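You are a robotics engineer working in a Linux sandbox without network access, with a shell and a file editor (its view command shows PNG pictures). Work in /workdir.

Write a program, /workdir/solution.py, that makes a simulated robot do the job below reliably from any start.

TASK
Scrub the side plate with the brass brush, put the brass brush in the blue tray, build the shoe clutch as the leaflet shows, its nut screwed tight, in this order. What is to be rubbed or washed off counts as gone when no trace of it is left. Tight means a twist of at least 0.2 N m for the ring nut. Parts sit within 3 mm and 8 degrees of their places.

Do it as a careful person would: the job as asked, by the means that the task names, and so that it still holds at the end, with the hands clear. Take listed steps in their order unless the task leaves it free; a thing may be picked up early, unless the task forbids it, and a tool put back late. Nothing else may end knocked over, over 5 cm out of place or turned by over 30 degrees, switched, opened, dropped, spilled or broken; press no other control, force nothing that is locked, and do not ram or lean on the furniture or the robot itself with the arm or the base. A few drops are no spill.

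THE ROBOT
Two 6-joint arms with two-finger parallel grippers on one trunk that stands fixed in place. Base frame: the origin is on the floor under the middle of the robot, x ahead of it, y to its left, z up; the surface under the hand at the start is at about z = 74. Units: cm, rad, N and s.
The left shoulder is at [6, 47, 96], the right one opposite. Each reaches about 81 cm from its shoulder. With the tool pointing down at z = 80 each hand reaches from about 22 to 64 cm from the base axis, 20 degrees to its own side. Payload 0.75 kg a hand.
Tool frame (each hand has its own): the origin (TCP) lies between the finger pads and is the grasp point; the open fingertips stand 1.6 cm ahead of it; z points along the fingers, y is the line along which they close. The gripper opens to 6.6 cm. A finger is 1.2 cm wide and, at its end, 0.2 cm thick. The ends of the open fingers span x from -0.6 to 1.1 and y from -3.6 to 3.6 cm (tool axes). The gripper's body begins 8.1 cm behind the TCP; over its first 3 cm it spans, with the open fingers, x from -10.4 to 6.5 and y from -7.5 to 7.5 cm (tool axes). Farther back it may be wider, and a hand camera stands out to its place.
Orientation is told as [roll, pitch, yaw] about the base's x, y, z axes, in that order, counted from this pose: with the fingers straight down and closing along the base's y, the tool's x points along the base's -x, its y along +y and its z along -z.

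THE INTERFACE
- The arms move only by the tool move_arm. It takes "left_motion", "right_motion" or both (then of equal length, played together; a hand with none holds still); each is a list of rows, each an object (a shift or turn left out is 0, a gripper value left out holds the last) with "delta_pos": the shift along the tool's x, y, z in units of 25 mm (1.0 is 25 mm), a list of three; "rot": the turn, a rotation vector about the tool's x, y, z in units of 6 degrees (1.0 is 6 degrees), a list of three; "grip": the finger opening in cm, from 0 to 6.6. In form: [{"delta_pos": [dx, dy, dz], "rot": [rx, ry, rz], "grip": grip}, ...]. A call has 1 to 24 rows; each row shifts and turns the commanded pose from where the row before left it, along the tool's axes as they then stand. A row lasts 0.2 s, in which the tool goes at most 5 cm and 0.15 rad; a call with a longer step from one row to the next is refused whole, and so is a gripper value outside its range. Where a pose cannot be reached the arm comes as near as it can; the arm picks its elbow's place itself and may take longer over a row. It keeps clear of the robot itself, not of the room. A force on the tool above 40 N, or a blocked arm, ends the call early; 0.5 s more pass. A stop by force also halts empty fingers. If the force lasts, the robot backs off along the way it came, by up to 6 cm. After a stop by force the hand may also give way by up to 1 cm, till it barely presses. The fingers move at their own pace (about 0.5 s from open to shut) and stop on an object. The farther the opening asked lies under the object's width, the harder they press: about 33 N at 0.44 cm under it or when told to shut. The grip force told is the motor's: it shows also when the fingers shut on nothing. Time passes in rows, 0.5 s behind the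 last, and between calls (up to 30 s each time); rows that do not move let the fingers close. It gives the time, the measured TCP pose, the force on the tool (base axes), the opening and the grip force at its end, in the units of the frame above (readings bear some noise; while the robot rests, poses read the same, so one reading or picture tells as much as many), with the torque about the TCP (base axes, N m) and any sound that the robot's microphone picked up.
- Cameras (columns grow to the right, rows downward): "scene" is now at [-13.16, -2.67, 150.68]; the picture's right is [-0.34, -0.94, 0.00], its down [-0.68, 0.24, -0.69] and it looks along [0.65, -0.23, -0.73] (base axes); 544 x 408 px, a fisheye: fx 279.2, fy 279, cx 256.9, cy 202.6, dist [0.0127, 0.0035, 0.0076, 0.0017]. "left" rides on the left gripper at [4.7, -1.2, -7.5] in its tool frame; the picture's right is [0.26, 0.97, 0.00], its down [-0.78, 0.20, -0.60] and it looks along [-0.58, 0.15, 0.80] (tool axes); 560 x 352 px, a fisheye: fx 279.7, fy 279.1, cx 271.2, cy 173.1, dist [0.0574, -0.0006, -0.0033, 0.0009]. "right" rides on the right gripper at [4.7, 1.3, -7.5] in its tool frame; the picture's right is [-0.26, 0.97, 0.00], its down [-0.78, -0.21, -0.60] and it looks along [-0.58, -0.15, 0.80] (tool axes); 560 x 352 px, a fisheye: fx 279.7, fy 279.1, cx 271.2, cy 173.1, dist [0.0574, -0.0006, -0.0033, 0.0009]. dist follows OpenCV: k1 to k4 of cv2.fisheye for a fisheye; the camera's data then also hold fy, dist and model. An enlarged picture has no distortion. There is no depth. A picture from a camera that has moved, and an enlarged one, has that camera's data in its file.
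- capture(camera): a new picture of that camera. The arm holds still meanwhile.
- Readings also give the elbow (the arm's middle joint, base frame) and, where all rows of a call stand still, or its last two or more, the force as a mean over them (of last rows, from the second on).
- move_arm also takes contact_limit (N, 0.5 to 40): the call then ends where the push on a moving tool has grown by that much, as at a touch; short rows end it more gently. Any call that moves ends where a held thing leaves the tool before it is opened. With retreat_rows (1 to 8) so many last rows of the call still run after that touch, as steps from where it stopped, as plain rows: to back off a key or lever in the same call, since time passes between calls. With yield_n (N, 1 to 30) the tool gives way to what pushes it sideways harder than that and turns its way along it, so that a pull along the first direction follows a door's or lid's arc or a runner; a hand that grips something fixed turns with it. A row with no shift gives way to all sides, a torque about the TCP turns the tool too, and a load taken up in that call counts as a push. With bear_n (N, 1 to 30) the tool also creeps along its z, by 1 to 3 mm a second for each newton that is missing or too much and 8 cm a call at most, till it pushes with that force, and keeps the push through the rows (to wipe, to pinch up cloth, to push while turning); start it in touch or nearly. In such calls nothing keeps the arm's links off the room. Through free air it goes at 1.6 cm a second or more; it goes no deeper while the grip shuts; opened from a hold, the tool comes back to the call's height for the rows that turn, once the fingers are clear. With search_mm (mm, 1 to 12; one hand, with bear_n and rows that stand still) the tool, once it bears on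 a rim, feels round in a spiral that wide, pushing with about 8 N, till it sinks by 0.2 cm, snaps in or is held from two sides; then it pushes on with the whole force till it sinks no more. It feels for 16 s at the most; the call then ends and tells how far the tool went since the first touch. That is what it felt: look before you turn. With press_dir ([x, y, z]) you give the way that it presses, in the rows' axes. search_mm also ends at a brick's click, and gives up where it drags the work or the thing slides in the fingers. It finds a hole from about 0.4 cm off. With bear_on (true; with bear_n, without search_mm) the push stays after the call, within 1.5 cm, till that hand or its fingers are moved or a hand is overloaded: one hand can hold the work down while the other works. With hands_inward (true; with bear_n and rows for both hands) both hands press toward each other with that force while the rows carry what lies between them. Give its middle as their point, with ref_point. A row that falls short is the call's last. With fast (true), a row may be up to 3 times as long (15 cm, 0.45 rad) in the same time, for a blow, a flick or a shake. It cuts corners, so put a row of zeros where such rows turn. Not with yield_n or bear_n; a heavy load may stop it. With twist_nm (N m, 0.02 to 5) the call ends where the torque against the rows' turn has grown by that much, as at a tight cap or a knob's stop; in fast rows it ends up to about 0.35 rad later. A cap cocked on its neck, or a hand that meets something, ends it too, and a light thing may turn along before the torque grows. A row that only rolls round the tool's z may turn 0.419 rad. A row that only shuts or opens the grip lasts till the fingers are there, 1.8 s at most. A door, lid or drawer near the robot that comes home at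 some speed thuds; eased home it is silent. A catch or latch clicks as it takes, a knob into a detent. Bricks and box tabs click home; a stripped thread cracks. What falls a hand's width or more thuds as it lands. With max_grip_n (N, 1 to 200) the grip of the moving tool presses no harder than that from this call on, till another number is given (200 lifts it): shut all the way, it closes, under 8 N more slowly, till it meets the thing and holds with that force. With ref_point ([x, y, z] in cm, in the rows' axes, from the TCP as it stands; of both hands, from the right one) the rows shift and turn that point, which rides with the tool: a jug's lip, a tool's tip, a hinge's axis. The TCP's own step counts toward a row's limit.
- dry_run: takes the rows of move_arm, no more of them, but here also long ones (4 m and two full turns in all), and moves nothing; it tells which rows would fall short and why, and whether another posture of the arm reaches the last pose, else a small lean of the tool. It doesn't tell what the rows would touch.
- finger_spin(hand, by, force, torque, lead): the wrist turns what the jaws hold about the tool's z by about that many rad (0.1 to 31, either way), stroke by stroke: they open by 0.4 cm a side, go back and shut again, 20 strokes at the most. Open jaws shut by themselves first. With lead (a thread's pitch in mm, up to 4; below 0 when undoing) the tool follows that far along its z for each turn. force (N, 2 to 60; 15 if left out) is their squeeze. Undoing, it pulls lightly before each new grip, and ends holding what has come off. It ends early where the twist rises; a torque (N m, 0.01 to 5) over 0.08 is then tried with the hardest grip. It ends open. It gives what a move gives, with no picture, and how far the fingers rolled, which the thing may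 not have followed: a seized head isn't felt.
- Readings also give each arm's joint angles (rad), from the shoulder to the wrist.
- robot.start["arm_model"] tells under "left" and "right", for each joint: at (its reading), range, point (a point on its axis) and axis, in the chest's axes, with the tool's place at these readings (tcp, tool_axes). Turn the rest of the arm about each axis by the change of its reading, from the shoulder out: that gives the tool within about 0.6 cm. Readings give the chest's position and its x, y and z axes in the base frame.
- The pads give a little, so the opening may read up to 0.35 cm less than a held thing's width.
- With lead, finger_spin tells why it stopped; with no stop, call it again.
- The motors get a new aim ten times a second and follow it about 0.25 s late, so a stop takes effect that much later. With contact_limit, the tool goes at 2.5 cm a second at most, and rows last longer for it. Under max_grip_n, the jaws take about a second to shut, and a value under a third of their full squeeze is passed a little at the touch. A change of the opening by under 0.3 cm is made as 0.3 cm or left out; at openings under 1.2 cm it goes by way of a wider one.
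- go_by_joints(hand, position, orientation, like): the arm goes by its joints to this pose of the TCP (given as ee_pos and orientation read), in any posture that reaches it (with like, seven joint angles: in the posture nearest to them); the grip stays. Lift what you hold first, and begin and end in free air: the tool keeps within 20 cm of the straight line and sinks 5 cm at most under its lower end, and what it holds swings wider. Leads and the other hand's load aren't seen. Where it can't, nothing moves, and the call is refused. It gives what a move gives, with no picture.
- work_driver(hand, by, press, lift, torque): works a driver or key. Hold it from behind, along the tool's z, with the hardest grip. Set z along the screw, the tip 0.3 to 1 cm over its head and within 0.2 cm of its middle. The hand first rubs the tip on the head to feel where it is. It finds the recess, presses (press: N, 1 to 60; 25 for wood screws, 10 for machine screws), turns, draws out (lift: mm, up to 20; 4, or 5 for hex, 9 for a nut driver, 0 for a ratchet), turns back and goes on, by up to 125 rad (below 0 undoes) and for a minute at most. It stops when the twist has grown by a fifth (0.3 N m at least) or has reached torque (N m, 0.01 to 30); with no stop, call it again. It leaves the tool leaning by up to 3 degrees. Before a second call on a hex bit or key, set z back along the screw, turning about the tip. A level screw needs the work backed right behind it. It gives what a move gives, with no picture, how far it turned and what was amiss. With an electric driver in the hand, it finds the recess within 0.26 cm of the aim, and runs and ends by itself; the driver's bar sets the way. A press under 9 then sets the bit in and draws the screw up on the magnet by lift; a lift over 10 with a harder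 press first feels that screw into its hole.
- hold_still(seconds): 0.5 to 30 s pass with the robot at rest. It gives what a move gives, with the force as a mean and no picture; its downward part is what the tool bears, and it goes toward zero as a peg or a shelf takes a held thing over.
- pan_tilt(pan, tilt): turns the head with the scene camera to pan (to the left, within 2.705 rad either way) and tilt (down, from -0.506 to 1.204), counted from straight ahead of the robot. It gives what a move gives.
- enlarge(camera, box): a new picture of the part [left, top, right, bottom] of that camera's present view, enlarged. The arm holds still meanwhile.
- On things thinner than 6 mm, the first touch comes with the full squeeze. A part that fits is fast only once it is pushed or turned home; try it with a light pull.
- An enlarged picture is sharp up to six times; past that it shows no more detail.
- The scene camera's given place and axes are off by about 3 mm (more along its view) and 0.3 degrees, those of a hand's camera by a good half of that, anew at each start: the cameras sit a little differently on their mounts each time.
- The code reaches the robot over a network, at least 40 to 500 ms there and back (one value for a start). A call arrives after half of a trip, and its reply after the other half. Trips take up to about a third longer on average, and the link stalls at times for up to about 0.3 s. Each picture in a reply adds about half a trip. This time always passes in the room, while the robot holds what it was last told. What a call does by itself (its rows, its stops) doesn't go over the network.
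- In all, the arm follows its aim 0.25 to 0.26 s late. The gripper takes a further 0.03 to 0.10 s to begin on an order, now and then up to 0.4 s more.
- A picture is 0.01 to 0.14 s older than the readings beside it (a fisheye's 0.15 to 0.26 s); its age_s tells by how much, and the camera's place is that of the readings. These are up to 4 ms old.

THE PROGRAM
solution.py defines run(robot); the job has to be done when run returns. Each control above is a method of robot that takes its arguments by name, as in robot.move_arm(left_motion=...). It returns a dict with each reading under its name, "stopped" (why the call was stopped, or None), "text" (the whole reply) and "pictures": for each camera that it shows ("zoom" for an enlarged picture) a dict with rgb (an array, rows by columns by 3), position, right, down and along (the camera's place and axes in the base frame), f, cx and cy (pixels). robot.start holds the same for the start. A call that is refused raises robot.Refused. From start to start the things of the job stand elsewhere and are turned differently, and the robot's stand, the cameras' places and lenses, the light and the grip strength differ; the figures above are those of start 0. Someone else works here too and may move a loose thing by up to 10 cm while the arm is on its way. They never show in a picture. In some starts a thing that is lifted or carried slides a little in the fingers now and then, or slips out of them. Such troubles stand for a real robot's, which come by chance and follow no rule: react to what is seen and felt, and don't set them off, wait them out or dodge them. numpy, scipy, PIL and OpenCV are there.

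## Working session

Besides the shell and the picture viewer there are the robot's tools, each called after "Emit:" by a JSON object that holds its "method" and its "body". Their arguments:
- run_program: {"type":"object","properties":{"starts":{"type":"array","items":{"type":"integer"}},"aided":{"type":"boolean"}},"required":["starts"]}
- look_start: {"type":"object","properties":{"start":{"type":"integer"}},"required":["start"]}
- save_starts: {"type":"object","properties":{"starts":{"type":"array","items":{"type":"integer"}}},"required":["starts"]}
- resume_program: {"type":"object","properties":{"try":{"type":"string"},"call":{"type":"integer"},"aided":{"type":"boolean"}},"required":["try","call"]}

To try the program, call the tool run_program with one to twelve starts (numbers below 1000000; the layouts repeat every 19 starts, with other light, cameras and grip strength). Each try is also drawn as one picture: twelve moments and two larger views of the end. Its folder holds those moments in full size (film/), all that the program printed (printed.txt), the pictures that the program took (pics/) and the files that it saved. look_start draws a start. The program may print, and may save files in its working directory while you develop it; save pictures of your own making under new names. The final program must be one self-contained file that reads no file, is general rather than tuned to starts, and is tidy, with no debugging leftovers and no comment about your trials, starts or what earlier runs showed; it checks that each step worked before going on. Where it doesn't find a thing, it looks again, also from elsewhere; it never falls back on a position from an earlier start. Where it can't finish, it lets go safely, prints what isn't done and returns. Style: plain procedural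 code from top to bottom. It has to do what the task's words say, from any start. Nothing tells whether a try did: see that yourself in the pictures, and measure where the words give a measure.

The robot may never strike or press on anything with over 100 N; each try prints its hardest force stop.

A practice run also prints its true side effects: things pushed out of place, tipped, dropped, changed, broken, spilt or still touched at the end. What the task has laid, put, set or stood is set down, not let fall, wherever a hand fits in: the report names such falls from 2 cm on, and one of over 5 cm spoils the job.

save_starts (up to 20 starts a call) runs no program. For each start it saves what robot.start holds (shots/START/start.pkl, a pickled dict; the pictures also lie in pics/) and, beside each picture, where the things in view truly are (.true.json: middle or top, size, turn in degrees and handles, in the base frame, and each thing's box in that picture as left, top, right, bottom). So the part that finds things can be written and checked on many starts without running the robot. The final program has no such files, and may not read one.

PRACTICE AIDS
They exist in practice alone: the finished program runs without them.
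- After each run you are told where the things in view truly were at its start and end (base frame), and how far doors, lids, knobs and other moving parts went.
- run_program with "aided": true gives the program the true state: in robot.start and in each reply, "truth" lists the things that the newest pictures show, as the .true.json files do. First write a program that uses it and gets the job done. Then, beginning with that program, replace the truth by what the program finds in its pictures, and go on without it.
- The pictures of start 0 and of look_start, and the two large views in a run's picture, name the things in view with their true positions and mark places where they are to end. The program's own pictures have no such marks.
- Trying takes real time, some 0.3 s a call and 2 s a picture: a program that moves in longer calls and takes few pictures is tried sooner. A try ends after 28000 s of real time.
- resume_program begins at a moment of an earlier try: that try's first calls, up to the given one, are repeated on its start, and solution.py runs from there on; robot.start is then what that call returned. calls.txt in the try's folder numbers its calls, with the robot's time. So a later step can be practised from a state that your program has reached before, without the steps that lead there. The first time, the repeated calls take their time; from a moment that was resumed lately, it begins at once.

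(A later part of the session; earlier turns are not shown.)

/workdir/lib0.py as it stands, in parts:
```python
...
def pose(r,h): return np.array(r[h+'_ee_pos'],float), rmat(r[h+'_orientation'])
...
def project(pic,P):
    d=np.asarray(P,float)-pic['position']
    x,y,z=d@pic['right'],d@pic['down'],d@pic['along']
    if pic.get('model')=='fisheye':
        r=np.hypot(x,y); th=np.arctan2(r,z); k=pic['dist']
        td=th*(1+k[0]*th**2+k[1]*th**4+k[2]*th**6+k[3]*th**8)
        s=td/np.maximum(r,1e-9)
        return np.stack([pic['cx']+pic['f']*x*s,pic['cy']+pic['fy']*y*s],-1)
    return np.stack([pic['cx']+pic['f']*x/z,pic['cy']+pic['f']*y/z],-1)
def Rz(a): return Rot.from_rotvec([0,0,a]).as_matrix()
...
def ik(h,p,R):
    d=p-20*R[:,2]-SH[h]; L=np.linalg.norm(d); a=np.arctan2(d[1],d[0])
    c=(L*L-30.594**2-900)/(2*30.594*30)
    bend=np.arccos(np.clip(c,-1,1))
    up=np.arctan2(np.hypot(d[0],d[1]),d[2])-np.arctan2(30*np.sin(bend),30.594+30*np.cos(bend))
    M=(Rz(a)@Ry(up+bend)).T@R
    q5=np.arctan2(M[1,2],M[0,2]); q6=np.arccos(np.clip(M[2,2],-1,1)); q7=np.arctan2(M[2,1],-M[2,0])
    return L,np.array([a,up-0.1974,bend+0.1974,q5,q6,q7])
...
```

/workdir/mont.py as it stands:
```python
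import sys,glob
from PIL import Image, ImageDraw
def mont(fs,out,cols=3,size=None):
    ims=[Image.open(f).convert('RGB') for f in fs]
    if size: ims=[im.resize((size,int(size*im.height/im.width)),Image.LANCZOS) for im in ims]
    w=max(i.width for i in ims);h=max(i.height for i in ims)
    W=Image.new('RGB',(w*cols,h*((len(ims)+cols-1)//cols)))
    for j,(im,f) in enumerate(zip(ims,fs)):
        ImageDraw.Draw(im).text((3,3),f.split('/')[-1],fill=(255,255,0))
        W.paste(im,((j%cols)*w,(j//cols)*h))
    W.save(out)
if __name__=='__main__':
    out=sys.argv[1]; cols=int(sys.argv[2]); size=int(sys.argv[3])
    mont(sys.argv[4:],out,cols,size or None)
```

View /workdir/v/a.png

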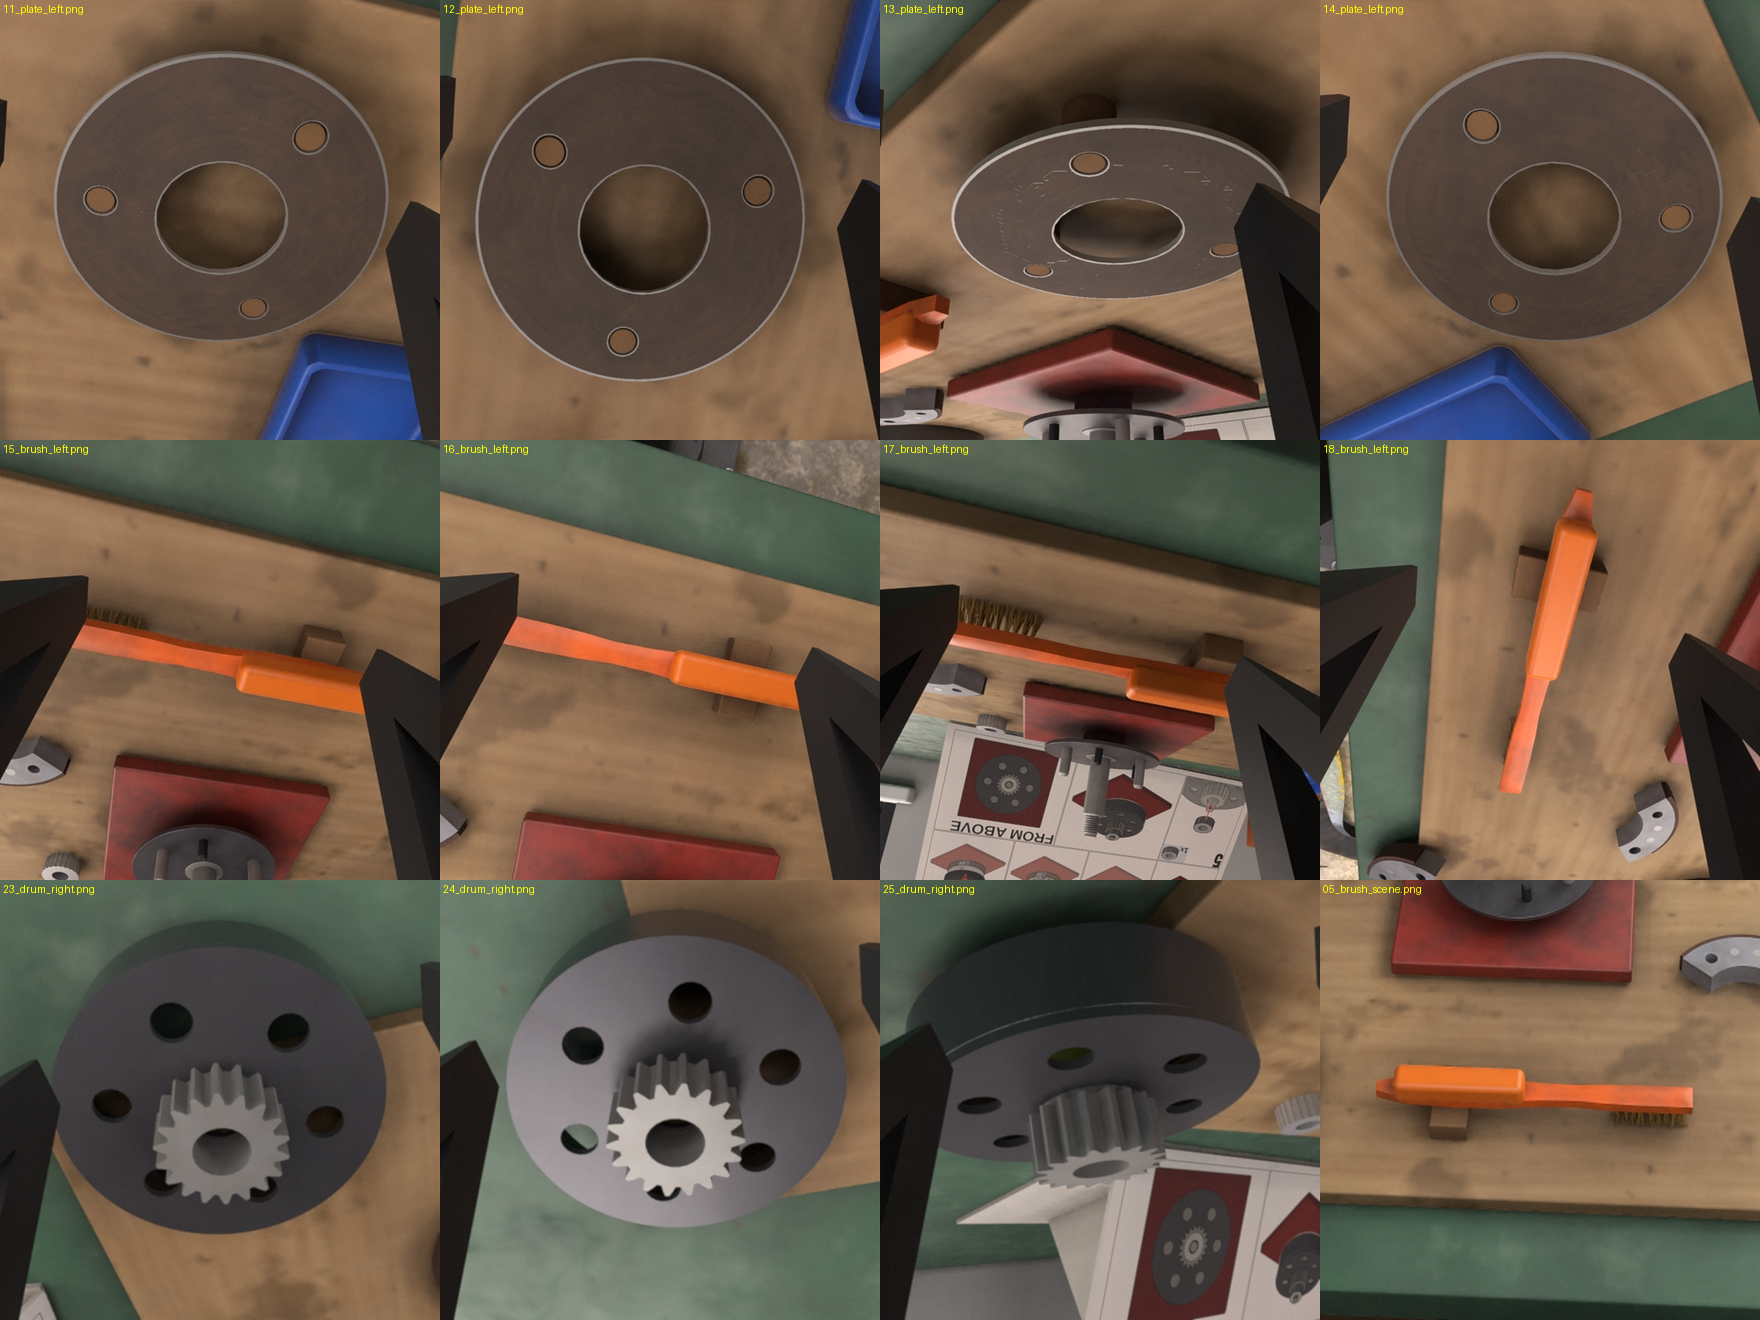

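```bash
cd /workdir; cat > geo.py <<'EOF'
# offline: multi-view measurement of part dimensions
from lib0 import *
import cv2
from scipy.optimize import least_squares
def circ(x,y,r,z,a0=0,a1=360,n=48):
    a=np.radians(a0+(a1-a0)*(np.arange(n)+.5)/n)
    return np.c_[x+r*np.cos(a),y+r*np.sin(a),np.full(n,z),-np.sin(a),np.cos(a),np.zeros(n)]
def line(p,q,n=20):
    p,q=np.array(p,float),np.array(q,float); t=(np.arange(n)+.5)/n
    return np.c_[p+t[:,None]*(q-p),np.tile((q-p)/np.linalg.norm(q-p),(n,1))]
def sil(x,y,r,z0,z1,eye,n=10):
    d=np.hypot(eye[0]-x,eye[1]-y); a=np.arctan2(eye[1]-y,eye[0]-x); w=np.arccos(min(1,r/d))
    return np.vstack([line([x+r*np.cos(b),y+r*np.sin(b),z0],[x+r*np.cos(b),y+r*np.sin(b),z1],n) for b in (a-w,a+w)])
def incyl(P,x,y,r,z0,z1): return ((P[...,0]-x)**2+(P[...,1]-y)**2<(r-.02)**2)&(P[...,2]>z0+.01)&(P[...,2]<z1-.01)
def inbox(P,lo,hi): return np.all((P>np.array(lo)+.02)&(P<np.array(hi)-.02),-1)
def visible(E,eye,solid):
    d=eye-E[:,:3]; d/=np.linalg.norm(d,axis=1)[:,None]
    t=np.r_[0.06,0.1,0.15,np.arange(0.2,12,0.12)]
    return ~solid(E[:,None,:3]+t[None,:,None]*d[:,None]).any(1)
def prep(pic,s=1.0):
    im=np.sqrt(pic['rgb'].astype(np.float32)+4)*16
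    return cv2.GaussianBlur(im,(0,0),s)
def match(im,u,n,rng):
    s=np.arange(-rng-1,rng+1.01,0.5); t=np.c_[-n[:,1],n[:,0]]
    prof=0
    for k in (-2,0,2):
        q=(u[:,None]+s[None,:,None]*n[:,None]+k*t[:,None]).astype(np.float32)
        prof=prof+cv2.remap(im,q[...,0],q[...,1],cv2.INTER_LINEAR,borderMode=cv2.BORDER_REPLICATE)/3
    g=np.linalg.norm(prof[:,2:]-prof[:,:-2],axis=2); s=s[1:-1]
    pk=(g[:,1:-1]>=g[:,2:])&(g[:,1:-1]>g[:,:-2])
    sc=g[:,1:-1]/(g[:,1:-1]+6)*pk*np.exp(-s[1:-1]**2/(2*(rng*.7)**2))
    j=sc.argmax(1)+1; i=np.arange(len(u)); a,b,c=g[i,j-1],g[i,j],g[i,j+1]
    off=s[j]+0.25*np.clip((a-c)/np.minimum(a-2*b+c,-1e-6),-1,1)
    return off,(b**2/(b**2+25))*(sc.max(1)>0)
def campic(pic,x,c):
    Q=Rot.from_rotvec(x[3:]).as_matrix(); p=dict(pic)
    p.update(position=c+Q@(pic['position']-c)+x[:3],right=Q@pic['right'],down=Q@pic['down'],along=Q@pic['along']); return p
def draw(pic,E,col=(0,255,0),k=2):
    im=cv2.resize(pic['rgb'],None,fx=k,fy=k,interpolation=cv2.INTER_CUBIC)
    for u in project(pic,E[:,:3]): cv2.circle(im,(int((u[0]+.5)*k*8-4),int((u[1]+.5)*k*8-4)),8,col,-1,cv2.LINE_AA,3)
    return im
def coarse(pic,E,rng=70):
    im=prep(pic,2.0); gx=cv2.Sobel(im,-1,1,0)/8; gy=cv2.Sobel(im,-1,0,1)/8
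    u=project(pic,E[:,:3]); t=project(pic,E[:,:3]+.01*E[:,3:])-u; ang=np.arctan2(t[:,0],-t[:,1])
    H,W=im.shape[:2]; maps=[]
    for b in range(8):
        c,s=np.cos(b*np.pi/8),np.sin(b*np.pi/8)
        g=np.maximum(np.linalg.norm(c*gx+s*gy,axis=2)-np.linalg.norm(c*gy-s*gx,axis=2),0)
        maps.append(np.pad(g/(g+2),2*rng))
    acc=np.zeros((2*rng+1,2*rng+1),np.float32)
    for (x,y),a in zip(np.round(u).astype(int),ang):
        if -rng<=x<W+rng and -rng<=y<H+rng: acc+=maps[int(round(a*8/np.pi))%8][y+rng:y+3*rng+1,x+rng:x+3*rng+1]
    j=np.unravel_index(acc.argmax(),acc.shape); return np.array([j[1]-rng,j[0]-rng]),acc.max()/len(u)
def solve(pics,model,par,free,T,tag,rngs=(14,10,7,5,4,3,3,2,2),init=None):
    # T: (origin, R) of the part in the base frame
    o,R=T; P=[]
    for pic in pics:
        p=dict(pic); p.update(position=R.T@(pic['position']-o),right=R.T@pic['right'],down=R.T@pic['down'],along=R.T@pic['along']); P.append(p)
    X=np.zeros((len(P),6)); c=np.zeros(3)
    for i,p in enumerate(P):
        if init is not None: X[i]=init[i]; continue
        best=None
        for roll in np.radians([-4,-2,0,2,4]):
          for dz in (-0.04,0,0.04):
            v=-p['position']; x=np.r_[v*dz,v/np.linalg.norm(v)*roll]; q=campic(p,x,c)
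            E,solid=model(par,q['position']); E=E[visible(E,q['position'],solid)]
            sh,sc=coarse(q,E)
            if best is None or sc>best[0]:
                x[:3]-=(sh[0]*q['right']+sh[1]*q['down'])*(-q['position']@q['along'])/q['f']; best=(sc,x)
        X[i]=best[1]
    ims=[prep(p) for p in P]; par=dict(par)
    for it,rng in enumerate(rngs):
        M=[]
        for p,x,im in zip(P,X,ims):
            q=campic(p,x,c); E,solid=model(par,q['position']); v=visible(E,q['position'],solid)
            u=project(q,E[:,:3]); t=project(q,E[:,:3]+.01*E[:,3:])-u; n=np.c_[-t[:,1],t[:,0]]/np.linalg.norm(t,axis=1)[:,None]
            v&=(u>3).all(1)&(u<im.shape[0]-3).all(1)
            off,w=match(im,u,n,rng); M.append((u+off[:,None]*n,n,np.sqrt(w*v)))
        fr=free if it>0 or init is not None else []
        def res(z):
            pr=dict(par); pr.update(zip(fr,z[X.size:])); out=[]
            for p,x,(m,n,w) in zip(P,z[:X.size].reshape(-1,6),M):
                q=campic(p,x,c); E,_=model(pr,q['position']); out.append((((project(q,E[:,:3])-m)*n).sum(1)*w))
            return np.concatenate(out+[(z[X.size:]-[par[k] for k in fr])*0.3])
        s=least_squares(res,np.r_[X.ravel(),[par[k] for k in fr]],loss='cauchy',f_scale=rng/4,max_nfev=8)
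        X=s.x[:X.size].reshape(-1,6); par.update(zip(fr,s.x[X.size:]))
    print({k:round(float(v),3) for k,v in par.items()},'med',np.median(np.abs(s.fun[s.fun!=0])))
    out=[]
    for p,x in zip(P,X):
        q=campic(p,x,c); E,solid=model(par,q['position']); out.append(draw(q,E[visible(E,q['position'],solid)])[:1088,:1088])
    for i,o_ in enumerate(out): cv2.imwrite(f'v/{tag}{i}.png',o_[...,::-1])
    res=[]
    for p,x in zip(P,X):
        q=campic(p,x,c); res.append((o+R@q['position'],R@np.c_[q['right'],q['down'],q['along']]))
    return par,X,res
def report(logs,res):
    for l,(pos,Rc) in zip(logs,res):
        pic=l['pic']; R0c=np.c_[pic['right'],pic['down'],pic['along']]; E=Rc@R0c.T
        if l['cam']=='scene': print('scene',(pos-pic['position']).round(2),np.degrees(Rot.from_matrix(E).as_rotvec()).round(2)); continue
        p,R=pose(l['r'],l['cam']); tp=pos+E@(p-pic['position']); rv=Rot.from_matrix(E).as_rotvec(); pc,Rcmd=l['cmd'][l['cam']]
        print(l['cam'],'tcp err',(tp-p).round(2),'rot',np.degrees(rv).round(1),'| tool: ',(R.T@(tp-p)).round(2),np.degrees(R.T@rv).round(1),'| read-cmd',(p-pc).round(2),np.degrees(Rot.from_matrix(R@Rcmd.T).as_rotvec()).round(1),'q',np.round(ik(l['cam'],p,R)[1],1))
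EOF
cat > g_holder.py <<'EOF'
from geo import *
L=pickle.load(open('runs/004_start3/log.pkl','rb'))
def model(p,eye):
    g=type('g',(),p); E=[]; C=[]
    h=7
    c=[(h,h),(-h,h),(-h,-h),(h,-h)]
    for i in range(4): E.append(line([*c[i],g.zr],[*c[(i+1)%4],g.zr],20))
    E+=[circ(0,0,g.rd,g.zd,n=90),circ(0,0,g.rd,g.zd-g.td,n=90),circ(0,0,g.rw,g.zw,n=30),sil(0,0,g.rs,g.zw,g.zs-.1,eye,20),circ(0,0,g.rtop,g.zt,n=24),circ(0,0,g.rs,g.zs,n=24),circ(0,0,g.rs,g.zw,n=24),sil(0,0,g.rt,g.zs+.3,g.zt-.1,eye,6)]
    C+=[(0,0,g.rd,g.zd-g.td,g.zd),(0,0,g.rs,g.zd,g.zs),(0,0,g.rt,g.zs,g.zt-.1)]
    for k in range(3):
        for R_,a,r,z,rt,ch in ((g.R1,g.a1,g.r1,g.z1,g.rt1,g.c1),(g.R2,g.a2,g.r2,g.z2,g.rt2,g.c2)):
            x,y=R_*np.cos(np.radians(a+120*k)),R_*np.sin(np.radians(a+120*k))
            E+=[sil(x,y,r,g.zd,z-ch,eye,10),circ(x,y,rt,z,n=12),circ(x,y,r,g.zd,n=12),circ(x,y,r,z-ch,n=12)]; C.append((x,y,r,g.zd,z-ch))
    def solid(P):
        m=inbox(P,[-7,-7,0],[7,7,g.zr])
        for c_ in C: m|=incyl(P,*c_)
        return m
    return np.vstack(E),solid
par=dict(zr=.95,rd=4.8,zd=2.8,td=.3,rw=1.2,zw=2.85,rs=.8,zs=7.9,zt=9.8,rtop=.5,rt=.6,R1=3.5,a1=0,r1=.35,z1=5.1,rt1=.25,c1=.2,R2=3.5,a2=64,r2=.26,z2=4.1,rt2=.17,c2=.15)
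logs=[l for l in L if l['tag']=='holder']
par,X,res=solve([l['pic'] for l in logs],model,par,[k for k in par if k not in('zt','a1')],(np.array([53.3,8,75.2]),np.eye(3)),'h')
report(logs,res)
EOF
time python3 g_holder.py; python3 mont.py v/a.png 3 600 v/h?.png
```

```text
{'zr': 1.244, 'rd': 4.935, 'zd': 3.214, 'td': 0.005, 'rw': 1.305, 'zw': 3.318, 'rs': 0.851, 'zs': 8.028, 'zt': 9.8, 'rtop': 0.501, 'rt': 0.595, 'R1': 3.534, 'a1': 0.0, 'r1': 0.397, 'z1': 5.556, 'rt1': 0.27, 'c1': 0.2, 'R2': 3.529, 'a2': 67.051, 'r2': 0.0, 'z2': 4.409, 'rt2': -0.0, 'c2': -0.001} med 0.2496018465253279
scene [-0.34  0.38  0.36] [-0.41  0.11 -0.35]
left tcp err [-0.08  0.02 -0.14] rot [ 1.9 -1.6 -1.8] | tool:  [0.08 0.02 0.14] [-1.9 -1.6  1.8] | read-cmd [0.1  0.22 0.2 ] [-0.1 -0.1 -0.2] q [-0.8  0.9  0.6 -0.   1.6 -0.8]
left tcp err [ 0.14  0.17 -0.04] rot [ 2.2 -1.4 -2. ] | tool:  [0.17 0.14 0.04] [-1.4  2.2  1.9] | read-cmd [-0.15 -0.05 -1.24] [ 0.9  1.2 -0. ] q [-0.6  0.9  0.8  0.   1.5  0.9]
left tcp err [-0.19  0.02 -0.14] rot [ 2.2 -1.6 -2.7] | tool:  [ 0.19 -0.12  0.09] [-1.7  0.5  3.4] | read-cmd [-0.04  0.05 -0.83] [0.7 0.9 0. ] q [-0.7  0.5  1.6 -0.1  0.7  0.1]
left tcp err [-0.16 -0.42  0.08] rot [ 2.1 -1.6 -2.7] | tool:  [ 0.08 -0.42 -0.16] [-0.2 -1.6  3.4] | read-cmd [-0.07  0.12  0.16] [-0.1 -0.   0.1] q [-1.   0.6  1.5  0.7  0.8 -1.5]
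left tcp err [-0.31  0.15 -0.47] rot [ 2.1 -1.5 -2.6] | tool:  [ 0.4 -0.3  0.3] [0.3 2.1 3. ] | read-cmd [-0.13  0.03  0.12] [-0.2  0.3  0.3] q [-0.4  0.7  1.4 -0.7  0.9  1.6]
real	0m39.537s
user	0m43.341s
sys	0m2.793s
```

View /workdir/v/a.png

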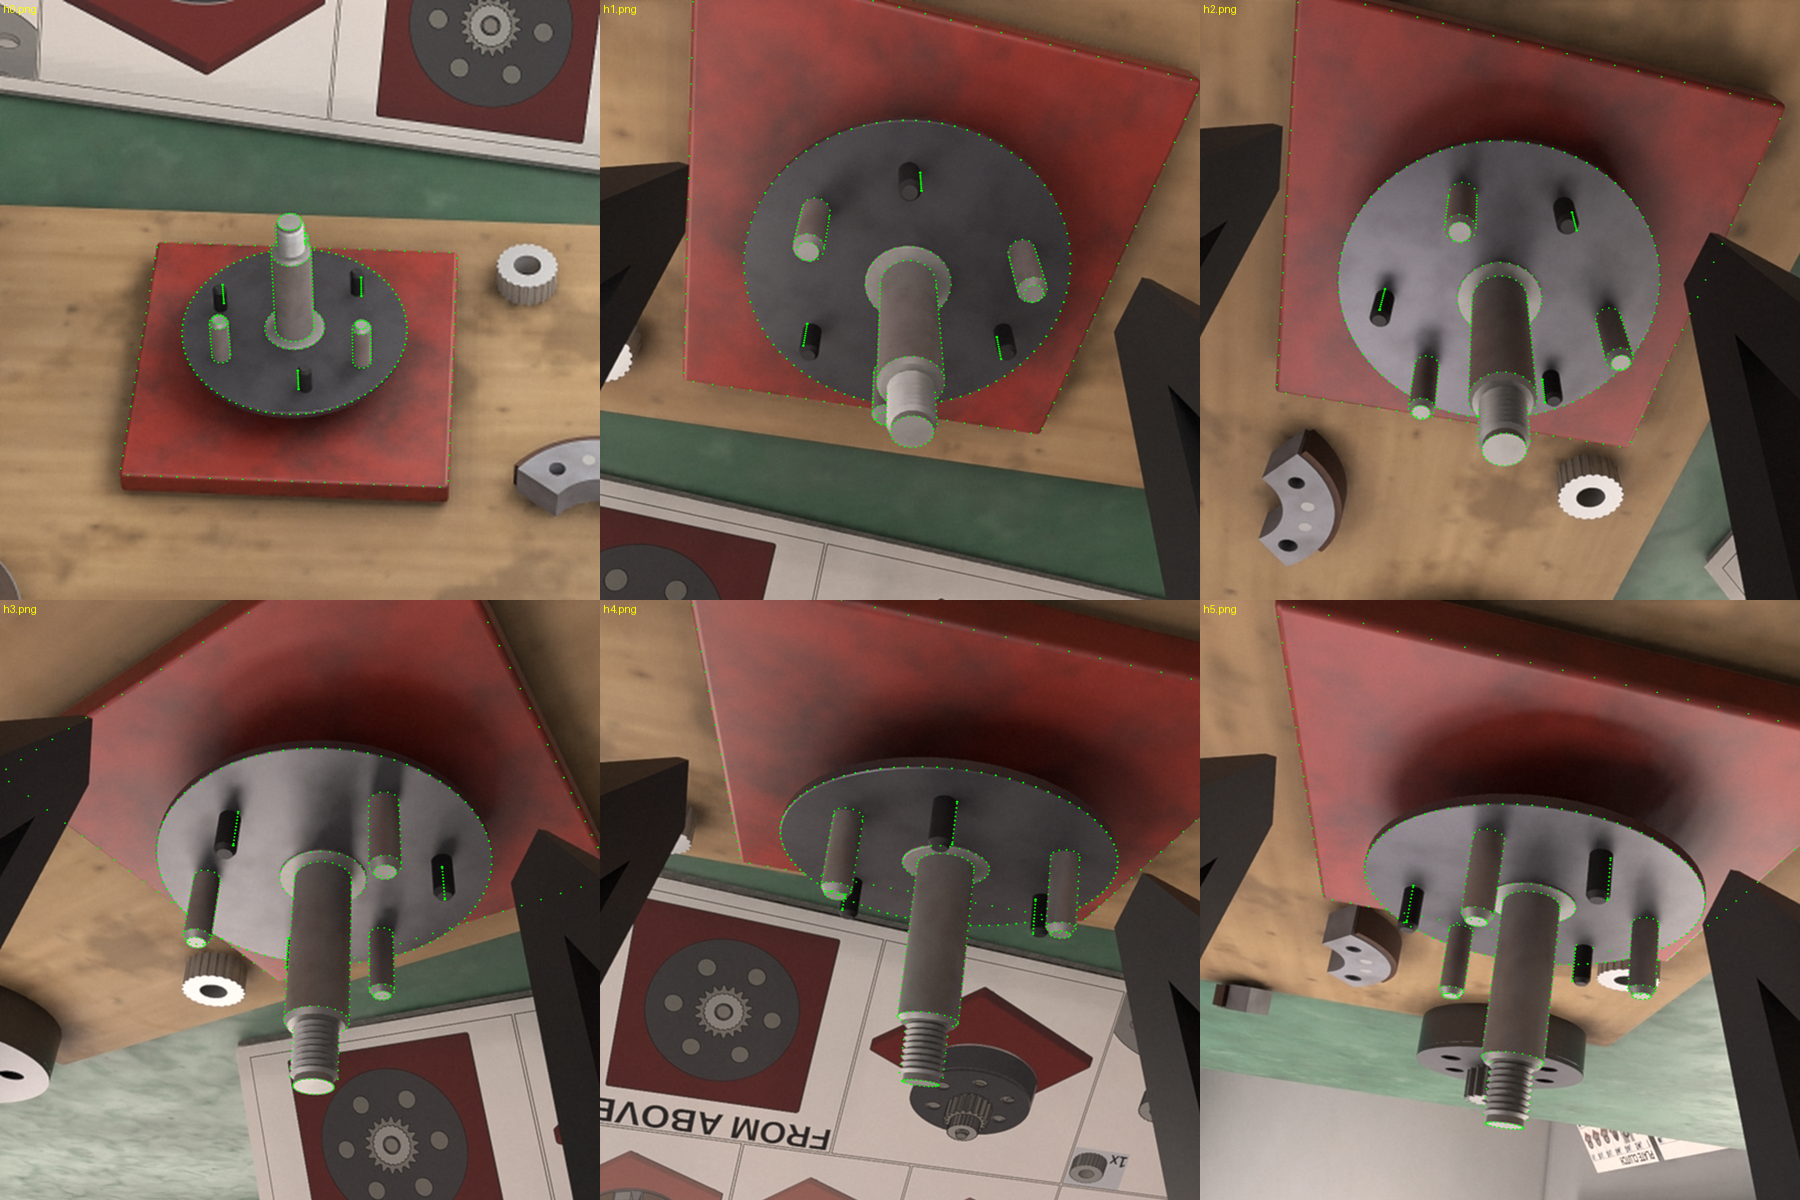

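```bash
cd /workdir; sed -i 's/^par=dict.*/par=dict(zr=1.24,rd=4.93,zd=3.2,td=.3,rw=1.3,zw=3.3,rs=.85,zs=8.0,zt=9.8,rtop=.5,rt=.6,R1=3.53,a1=0,r1=.4,z1=5.55,rt1=.27,c1=.2,R2=3.53,a2=62,r2=.28,z2=4.5,rt2=.19,c2=.15)/' g_holder.py; sed -i "s/'h')/'h',rngs=(8,5,4,3,2,2,2))/" g_holder.py; python3 g_holder.py | head -1
cat > g_rest.py <<'EOF'
from geo import *
import sys
L=pickle.load(open('runs/004_start3/log.pkl','rb'))
def pol(r,a): return r*np.cos(np.radians(a)),r*np.sin(np.radians(a))
def plate(p,eye):
    g=type('g',(),p)
    E=[circ(0,0,g.ro,.2,n=90),circ(0,0,g.ri,.2,n=50)]+[circ(*pol(g.R,g.a+120*k),g.rh,.2,n=20) for k in range(3)]
    return np.vstack(E),lambda P:incyl(P,0,0,g.ro,0,.2)
def shoe(p,eye):
    g=type('g',(),p); E=[]; H=1.5
    for z in (0,H):
        E+=[circ(0,0,g.ri,z,g.a0,g.a1,30),line([*pol(g.ri,g.a0),z],[*pol(g.ro,g.a0),z],12),line([*pol(g.ri,g.a1),z],[*pol(g.ro,g.a1),z],12)]
    E+=[circ(0,0,g.ro,H,g.a0,g.a1,50),circ(0,0,g.rl,g.zl,g.l0,g.l1,40),circ(g.R1,0,g.r1,H,n=24),circ(*pol(g.R2,g.b),g.r2,H,n=20),circ(*pol(g.R3,g.c1),g.r3,H,n=12),circ(*pol(g.R3,g.c2),g.r3,H,n=12)]
    for r in (g.ri,g.ro):
        for a in (g.a0,g.a1): E.append(line([*pol(r,a),0],[*pol(r,a),H],8))
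    E+=[line([*pol(g.ro,g.l0),g.zl],[*pol(g.rl,g.l0),g.zl],3),line([*pol(g.ro,g.l1),g.zl],[*pol(g.rl,g.l1),g.zl],3)]
    def solid(P):
        r=np.hypot(P[...,0],P[...,1]); a=np.degrees(np.arctan2(P[...,1],P[...,0]))
        return (r>g.ri+.01)&(r<g.ro-.01)&(a>g.a0+.2)&(a<g.a1-.2)&(P[...,2]>.01)&(P[...,2]<H-.01)
    return np.vstack(E),solid
def drum(p,eye):
    g=type('g',(),p)
    E=[circ(0,0,5.4,g.z1,n=90),circ(0,0,5.4,0,n=90),circ(0,0,g.rb,4.8,n=30),sil(0,0,5.4,0,g.z1,eye),sil(0,0,g.rg,g.z1,4.8,eye)]+[circ(*pol(g.R,g.a+60*k),g.rh,g.z1,n=16) for k in range(6)]
    return np.vstack(E),lambda P:incyl(P,0,0,5.4,0,g.z1)|incyl(P,0,0,g.rg,0,4.8)
def nut(p,eye):
    g=type('g',(),p)
    E=[circ(0,0,g.ro,1.2,n=90),circ(0,0,g.ro,0,n=90),circ(0,0,g.rb,1.2,n=40),sil(0,0,g.ro,0,1.2,eye)]
    return np.vstack(E),lambda P:incyl(P,0,0,g.ro,0,1.2)
def run(tag,model,par,fix,o,yaw,**k):
    logs=[l for l in L if l['tag']==tag]
    par,X,res=solve([l['pic'] for l in logs],model,par,[k for k in par if k not in fix],(np.array(o),Rz(np.radians(yaw))),tag[0],**k); report(logs,res)
for w in sys.argv[1:]:
    if w=='plate': run('plate',plate,dict(ro=4.8,ri=1.9,R=3.5,a=0,rh=.45),('ro','a'),[38,22.6,76.6],-90,rngs=(14,10,7,5,3,2))
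    if w=='shoe':
        c=Rz(np.radians(-38))@[2.15,2.0,0]
        run('shoe',shoe,dict(ri=2.5,ro=4.6,rl=4.78,zl=1.45,a0=-14,a1=90,l0=10,l1=88,R1=3.5,r1=.44,R2=3.5,b=62,r2=.33,R3=3.7,c1=22,c2=42,r3=.27),('R1',),[47.6-c[0],-5.6-c[1],75.2],-38,rngs=(24,20,14,10,7,5,4,3,2))
    if w=='drum': run('drum',drum,dict(z1=2.8,rb=.88,rg=1.95,R=3.6,a=0,rh=.6),('a',),[56.6,-17.8,75.2],160+90,rngs=(20,14,10,7,5,3,2))
    if w=='nut': run('nut',nut,dict(ro=1.38,rb=.6),(),[59.7,-2.2,75.2],0,rngs=(20,14,10,7,5,3))
EOF
python3 g_rest.py plate shoe drum nut;  python3 mont.py v/a.png 4 450 v/s?.png v/d?.png v/p[12].png v/n2.png
```

```text
{'zr': 1.259, 'rd': 4.942, 'zd': 3.203, 'td': 0.003, 'rw': 1.307, 'zw': 3.31, 'rs': 0.852, 'zs': 8.025, 'zt': 9.8, 'rtop': 0.502, 'rt': 0.595, 'R1': 3.539, 'a1': 0.0, 'r1': 0.397, 'z1': 5.55, 'rt1': 0.27, 'c1': 0.2, 'R2': 3.499, 'a2': 61.513, 'r2': 0.34, 'z2': 4.597, 'rt2': 0.235, 'c2': 0.219} med 0.21008994608677517
{'ro': 4.8, 'ri': 1.884, 'R': 3.515, 'a': 0.0, 'rh': 0.44} med 0.3530114367064666
scene [ 0.63 -0.73  1.6 ] [ 0.8   1.29 -1.21]
left tcp err [ 0.11 -0.03  0.17] rot [ 1.8 -0.4 -2.8] | tool:  [-0.11 -0.03 -0.17] [-1.8 -0.4  2.8] | read-cmd [ 0.29 -0.17  0.55] [-0.4 -0.5  0.3] q [-0.8  0.3  2.   0.   0.9 -0.8]
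left tcp err [0.12 0.22 0.02] rot [ 0.8 -2.8 -2.8] | tool:  [0.21 0.12 0.06] [-3.6  0.8  1.7] | read-cmd [-0.07  0.04  0.21] [-0.1 -0.   0.6] q [-0.8  0.4  1.7  0.3  1.2  0.7]
left tcp err [-0.43 -0.11 -0.06] rot [ 1.5 -1.2 -3. ] | tool:  [ 0.15 -0.42 -0.04] [-0.3  0.3  3.5] | read-cmd [0.01 0.09 0.04] [-0.2  0.1  0.9] q [-0.6  0.1  2.5 -1.1  0.1  1.5]
left tcp err [0.08 0.1  0.07] rot [ 0.8 -0.9 -3.3] | tool:  [-0.13  0.01 -0.07] [ 0.1 -1.2  3.3] | read-cmd [-0.03  0.4   0.32] [-0.1 -0.1  0.7] q [-0.8  0.4  1.8 -0.   1.  -1.6]
{'ri': 2.443, 'ro': 4.603, 'rl': 4.605, 'zl': 1.498, 'a0': -15.093, 'a1': 89.962, 'l0': 7.534, 'l1': 87.363, 'R1': 3.5, 'r1': 0.424, 'R2': 3.501, 'b': 59.479, 'r2': 0.443, 'R3': 3.757, 'c1': 19.795, 'c2': 41.582, 'r3': 0.188} med 0.09311498581943696
scene [ 0.51 -0.47  0.13] [-0.14  0.31 -0.15]
right tcp err [ 0.23 -0.8   0.18] rot [-0.9  1.1  0.8] | tool:  [-0.22 -0.81 -0.18] [ 0.9  1.1 -0.8] | read-cmd [0.11 0.07 0.36] [0.1 0.1 0.2] q [0.8 1.  0.8 0.  1.3 0.8]
right tcp err [ 0.36 -0.55  0.13] rot [-0.6  1.2  0.8] | tool:  [ 0.55 -0.36 -0.13] [-1.2  0.7 -0.8] | read-cmd [-0.34 -0.16 -1.22] [-1.   1.1  0. ] q [ 0.8  0.9  1.   0.   1.3 -0.8]
right tcp err [ 0.33 -0.67 -0.11] rot [-1.1  0.8  0.7] | tool:  [ 0.26 -0.7  -0.02] [-0.2  1.3 -0.7] | read-cmd [-0.11 -0.09 -0.92] [-1.  1.  0.] q [ 0.8  0.6  1.7 -0.   0.3  0. ]
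right tcp err [ 0.32 -0.49  0.18] rot [-1.1  1.2  0.2] | tool:  [0.6  0.12 0.03] [-1.5 -0.1 -0.8] | read-cmd [ 0.08 -0.06  0.12] [ 0.2  0.2 -0.4] q [ 0.9  1.   0.7 -0.3  1.4 -1.4]
{'z1': 2.689, 'rb': 0.864, 'rg': 2.027, 'R': 3.336, 'a': 0.0, 'rh': 0.666} med 0.1090268444226565
scene [ -1.85 -10.95   0.09] [-0.25  0.19  8.75]
right tcp err [-0.68  0.12  0.08] rot [-0.2  1.4 -7.7] | tool:  [-0.12  0.68 -0.08] [-1.4  0.2  7.7] | read-cmd [ 0.1   0.1  -0.04] [ 0.2  0.3 -0.1] q [ 0.5  0.8  1.   0.   1.4 -1.1]
right tcp err [ 0.04 -0.08  0.1 ] rot [-0.6  1.2 -2.2] | tool:  [-0.04 -0.08 -0.1 ] [0.5 1.2 2.2] | read-cmd [-0.12 -0.02 -0.35] [-0.1  0.8  0.1] q [0.6 0.8 1.  0.  1.4 0.6]
right tcp err [-0.59  1.46  0.  ] rot [ 0.4  0.8 -7.3] | tool:  [-0.5   1.45  0.36] [3.4 0.1 6.5] | read-cmd [-0.32  0.34 -0.71] [ 0.1  1.3 -0. ] q [ 0.4  0.5  2.   0.9  0.3 -1.2]
{'ro': 1.407, 'rb': 0.631} med 0.1934272269167467
scene [-1.000e-02 -1.708e+01  3.090e+00] [ 0.36  0.75 12.48]
right tcp err [ 0.5  -0.87 -0.12] rot [-0.8  0.9  5.7] | tool:  [ 0.28 -0.98 -0.05] [-3.3  1.2 -4.7] | read-cmd [-0.18  0.05  0.25] [ 0.1  0.2 -0.1] q [ 0.7  0.7  1.4  0.2  0.3 -0.2]
right tcp err [ 0.3  -0.55 -0.05] rot [-0.9  0.8  4.1] | tool:  [ 0.18 -0.6  -0.04] [-1.7  1.3 -3.8] | read-cmd [-0.05  0.08  0.2 ] [ 0.2 -0.1  0. ] q [ 0.7  0.9  1.   0.1  0.8 -0.1]
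```

View /workdir/v/a.png

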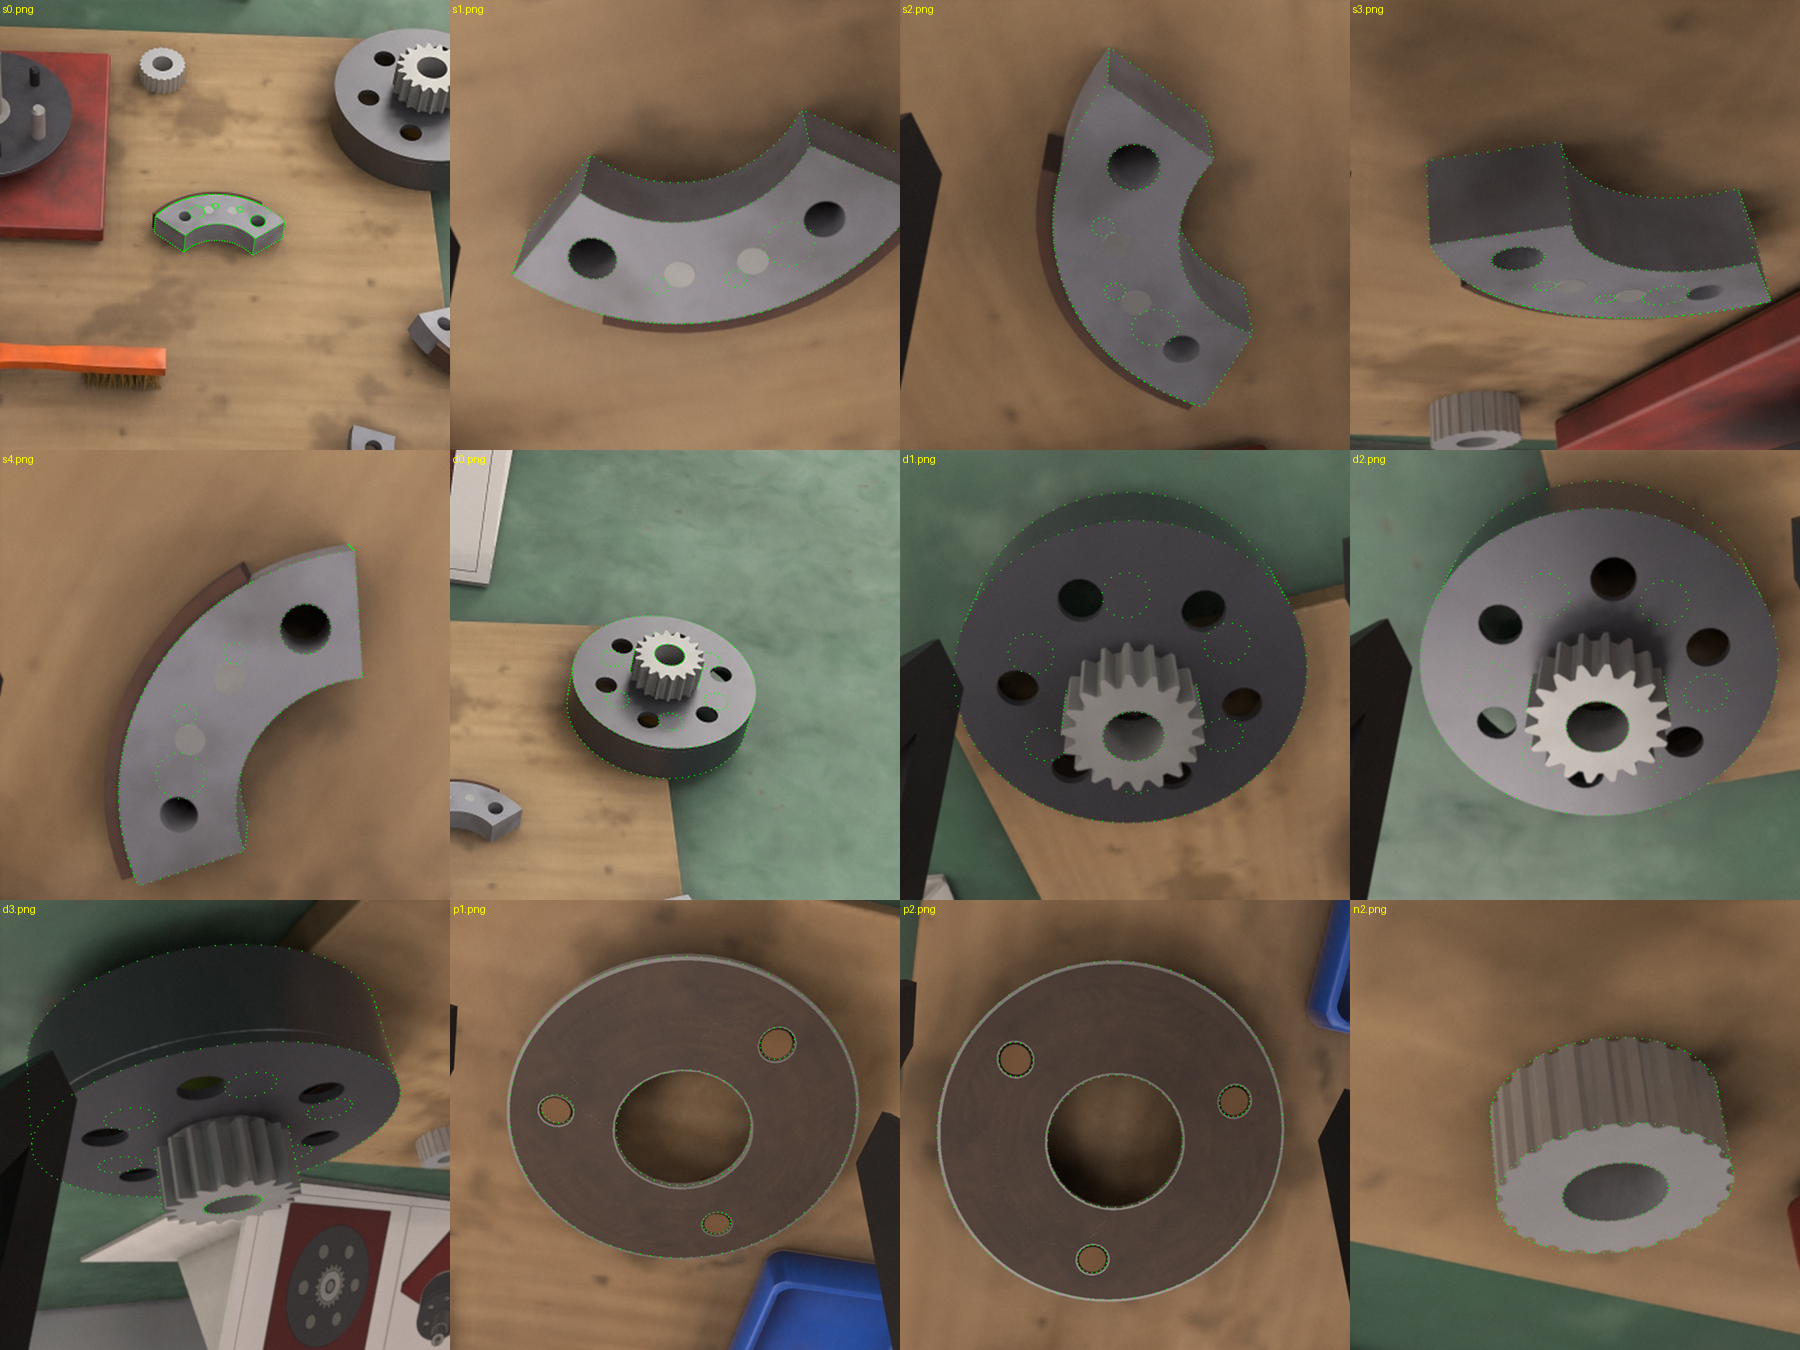

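```bash
cd /workdir; sed -i 's/a2=62/a2=72/' g_holder.py; python3 g_holder.py | head -1
sed -i 's/ri=2.5,ro=4.6,rl=4.78,zl=1.45,a0=-14,a1=90,l0=10,l1=88,R1=3.5,r1=.44,R2=3.5,b=62,r2=.33,R3=3.7,c1=22,c2=42,r3=.27/ri=2.44,ro=4.6,rl=4.82,zl=1.45,a0=-15,a1=90,l0=10,l1=88,R1=3.5,r1=.424,R2=3.5,b=72,r2=.33,R3=3.6,c1=26,c2=47,r3=.27/; s/rngs=(24,20,14,10,7,5,4,3,2)/rngs=(10,6,5,4,3,2,2)/; s/R=3.6,a=0,rh=.6/R=3.6,a=22,rh=.6/' g_rest.py; sed -i 's/c=Rz(np.radians(-38))@\[2.15,2.0,0\]/c=Rz(np.radians(-38))@[2.4,1.8,0]/' g_rest.py;  python3 g_rest.py shoe drum | cut -c1-330;  python3 mont.py v/a.png 4 450 v/s[124].png v/d[12].png v/h[234].png
```

```text
{'zr': 1.264, 'rd': 4.936, 'zd': 3.22, 'td': 0.291, 'rw': 1.306, 'zw': 3.32, 'rs': 0.851, 'zs': 8.027, 'zt': 9.8, 'rtop': 0.502, 'rt': 0.594, 'R1': 3.536, 'a1': 0.0, 'r1': 0.397, 'z1': 5.557, 'rt1': 0.27, 'c1': 0.201, 'R2': 3.537, 'a2': 71.996, 'r2': 0.291, 'z2': 4.54, 'rt2': 0.194, 'c2': 0.15} med 0.206362349828976
{'ri': 2.443, 'ro': 4.602, 'rl': 4.896, 'zl': 1.397, 'a0': -15.081, 'a1': 89.977, 'l0': 10.397, 'l1': 87.926, 'R1': 3.5, 'r1': 0.424, 'R2': 3.501, 'b': 71.91, 'r2': 0.345, 'R3': 3.507, 'c1': 25.802, 'c2': 47.809, 'r3': 0.276} med 0.09244216213869046
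scene [ 0.45 -0.19  0.11] [-0.11  0.3  -0.17]
right tcp err [ 0.15 -0.49  0.18] rot [-0.9  1.1  0.8] | tool:  [-0.15 -0.49 -0.18] [ 0.9  1.1 -0.8] | read-cmd [0.11 0.07 0.36] [0.1 0.1 0.2] q [0.8 1.  0.8 0.  1.3 0.8]
right tcp err [ 0.29 -0.24  0.12] rot [-0.6  1.2  0.8] | tool:  [ 0.24 -0.29 -0.12] [-1.2  0.6 -0.8] | read-cmd [-0.34 -0.16 -1.22] [-1.   1.1  0. ] q [ 0.8  0.9  1.   0.   1.3 -0.8]
right tcp err [ 0.26 -0.35 -0.1 ] rot [-1.1  0.9  0.7] | tool:  [ 0.11 -0.43  0.06] [-0.2  1.4 -0.7] | read-cmd [-0.11 -0.09 -0.92] [-1.  1.  0.] q [ 0.8  0.6  1.7 -0.   0.3  0. ]
right tcp err [ 0.27 -0.2   0.15] rot [-0.9  1.5  0.2] | tool:  [ 0.36 -0.06 -0.03] [-1.6 -0.4 -0.8] | read-cmd [ 0.08 -0.06  0.12] [ 0.2  0.2 -0.4] q [ 0.9  1.   0.7 -0.3  1.4 -1.4]
{'z1': 2.692, 'rb': 0.864, 'rg': 2.029, 'R': 3.499, 'a': 22.0, 'rh': 0.622} med 0.14661849720172596
scene [3.36 9.61 0.07] [-0.24  0.21 -8.26]
right tcp err [-0.63  0.1   0.08] rot [-0.2  1.4 -7. ] | tool:  [-0.1   0.63 -0.08] [-1.4  0.2  7.1] | read-cmd [ 0.1   0.1  -0.04] [ 0.2  0.3 -0.1] q [ 0.5  0.8  1.   0.   1.4 -1.1]
right tcp err [0.17 0.37 0.1 ] rot [-0.6  1.2 -7. ] | tool:  [-0.17  0.37 -0.11] [0.5 1.2 7. ] | read-cmd [-0.12 -0.02 -0.35] [-0.1  0.8  0.1] q [0.6 0.8 1.  0.  1.4 0.6]
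right tcp err [-0.53  1.34  0.  ] rot [ 0.4  0.8 -6.4] | tool:  [-0.46  1.32  0.34] [2.9 0.2 5.8] | read-cmd [-0.32  0.34 -0.71] [ 0.1  1.3 -0. ] q [ 0.4  0.5  2.   0.9  0.3 -1.2]
```

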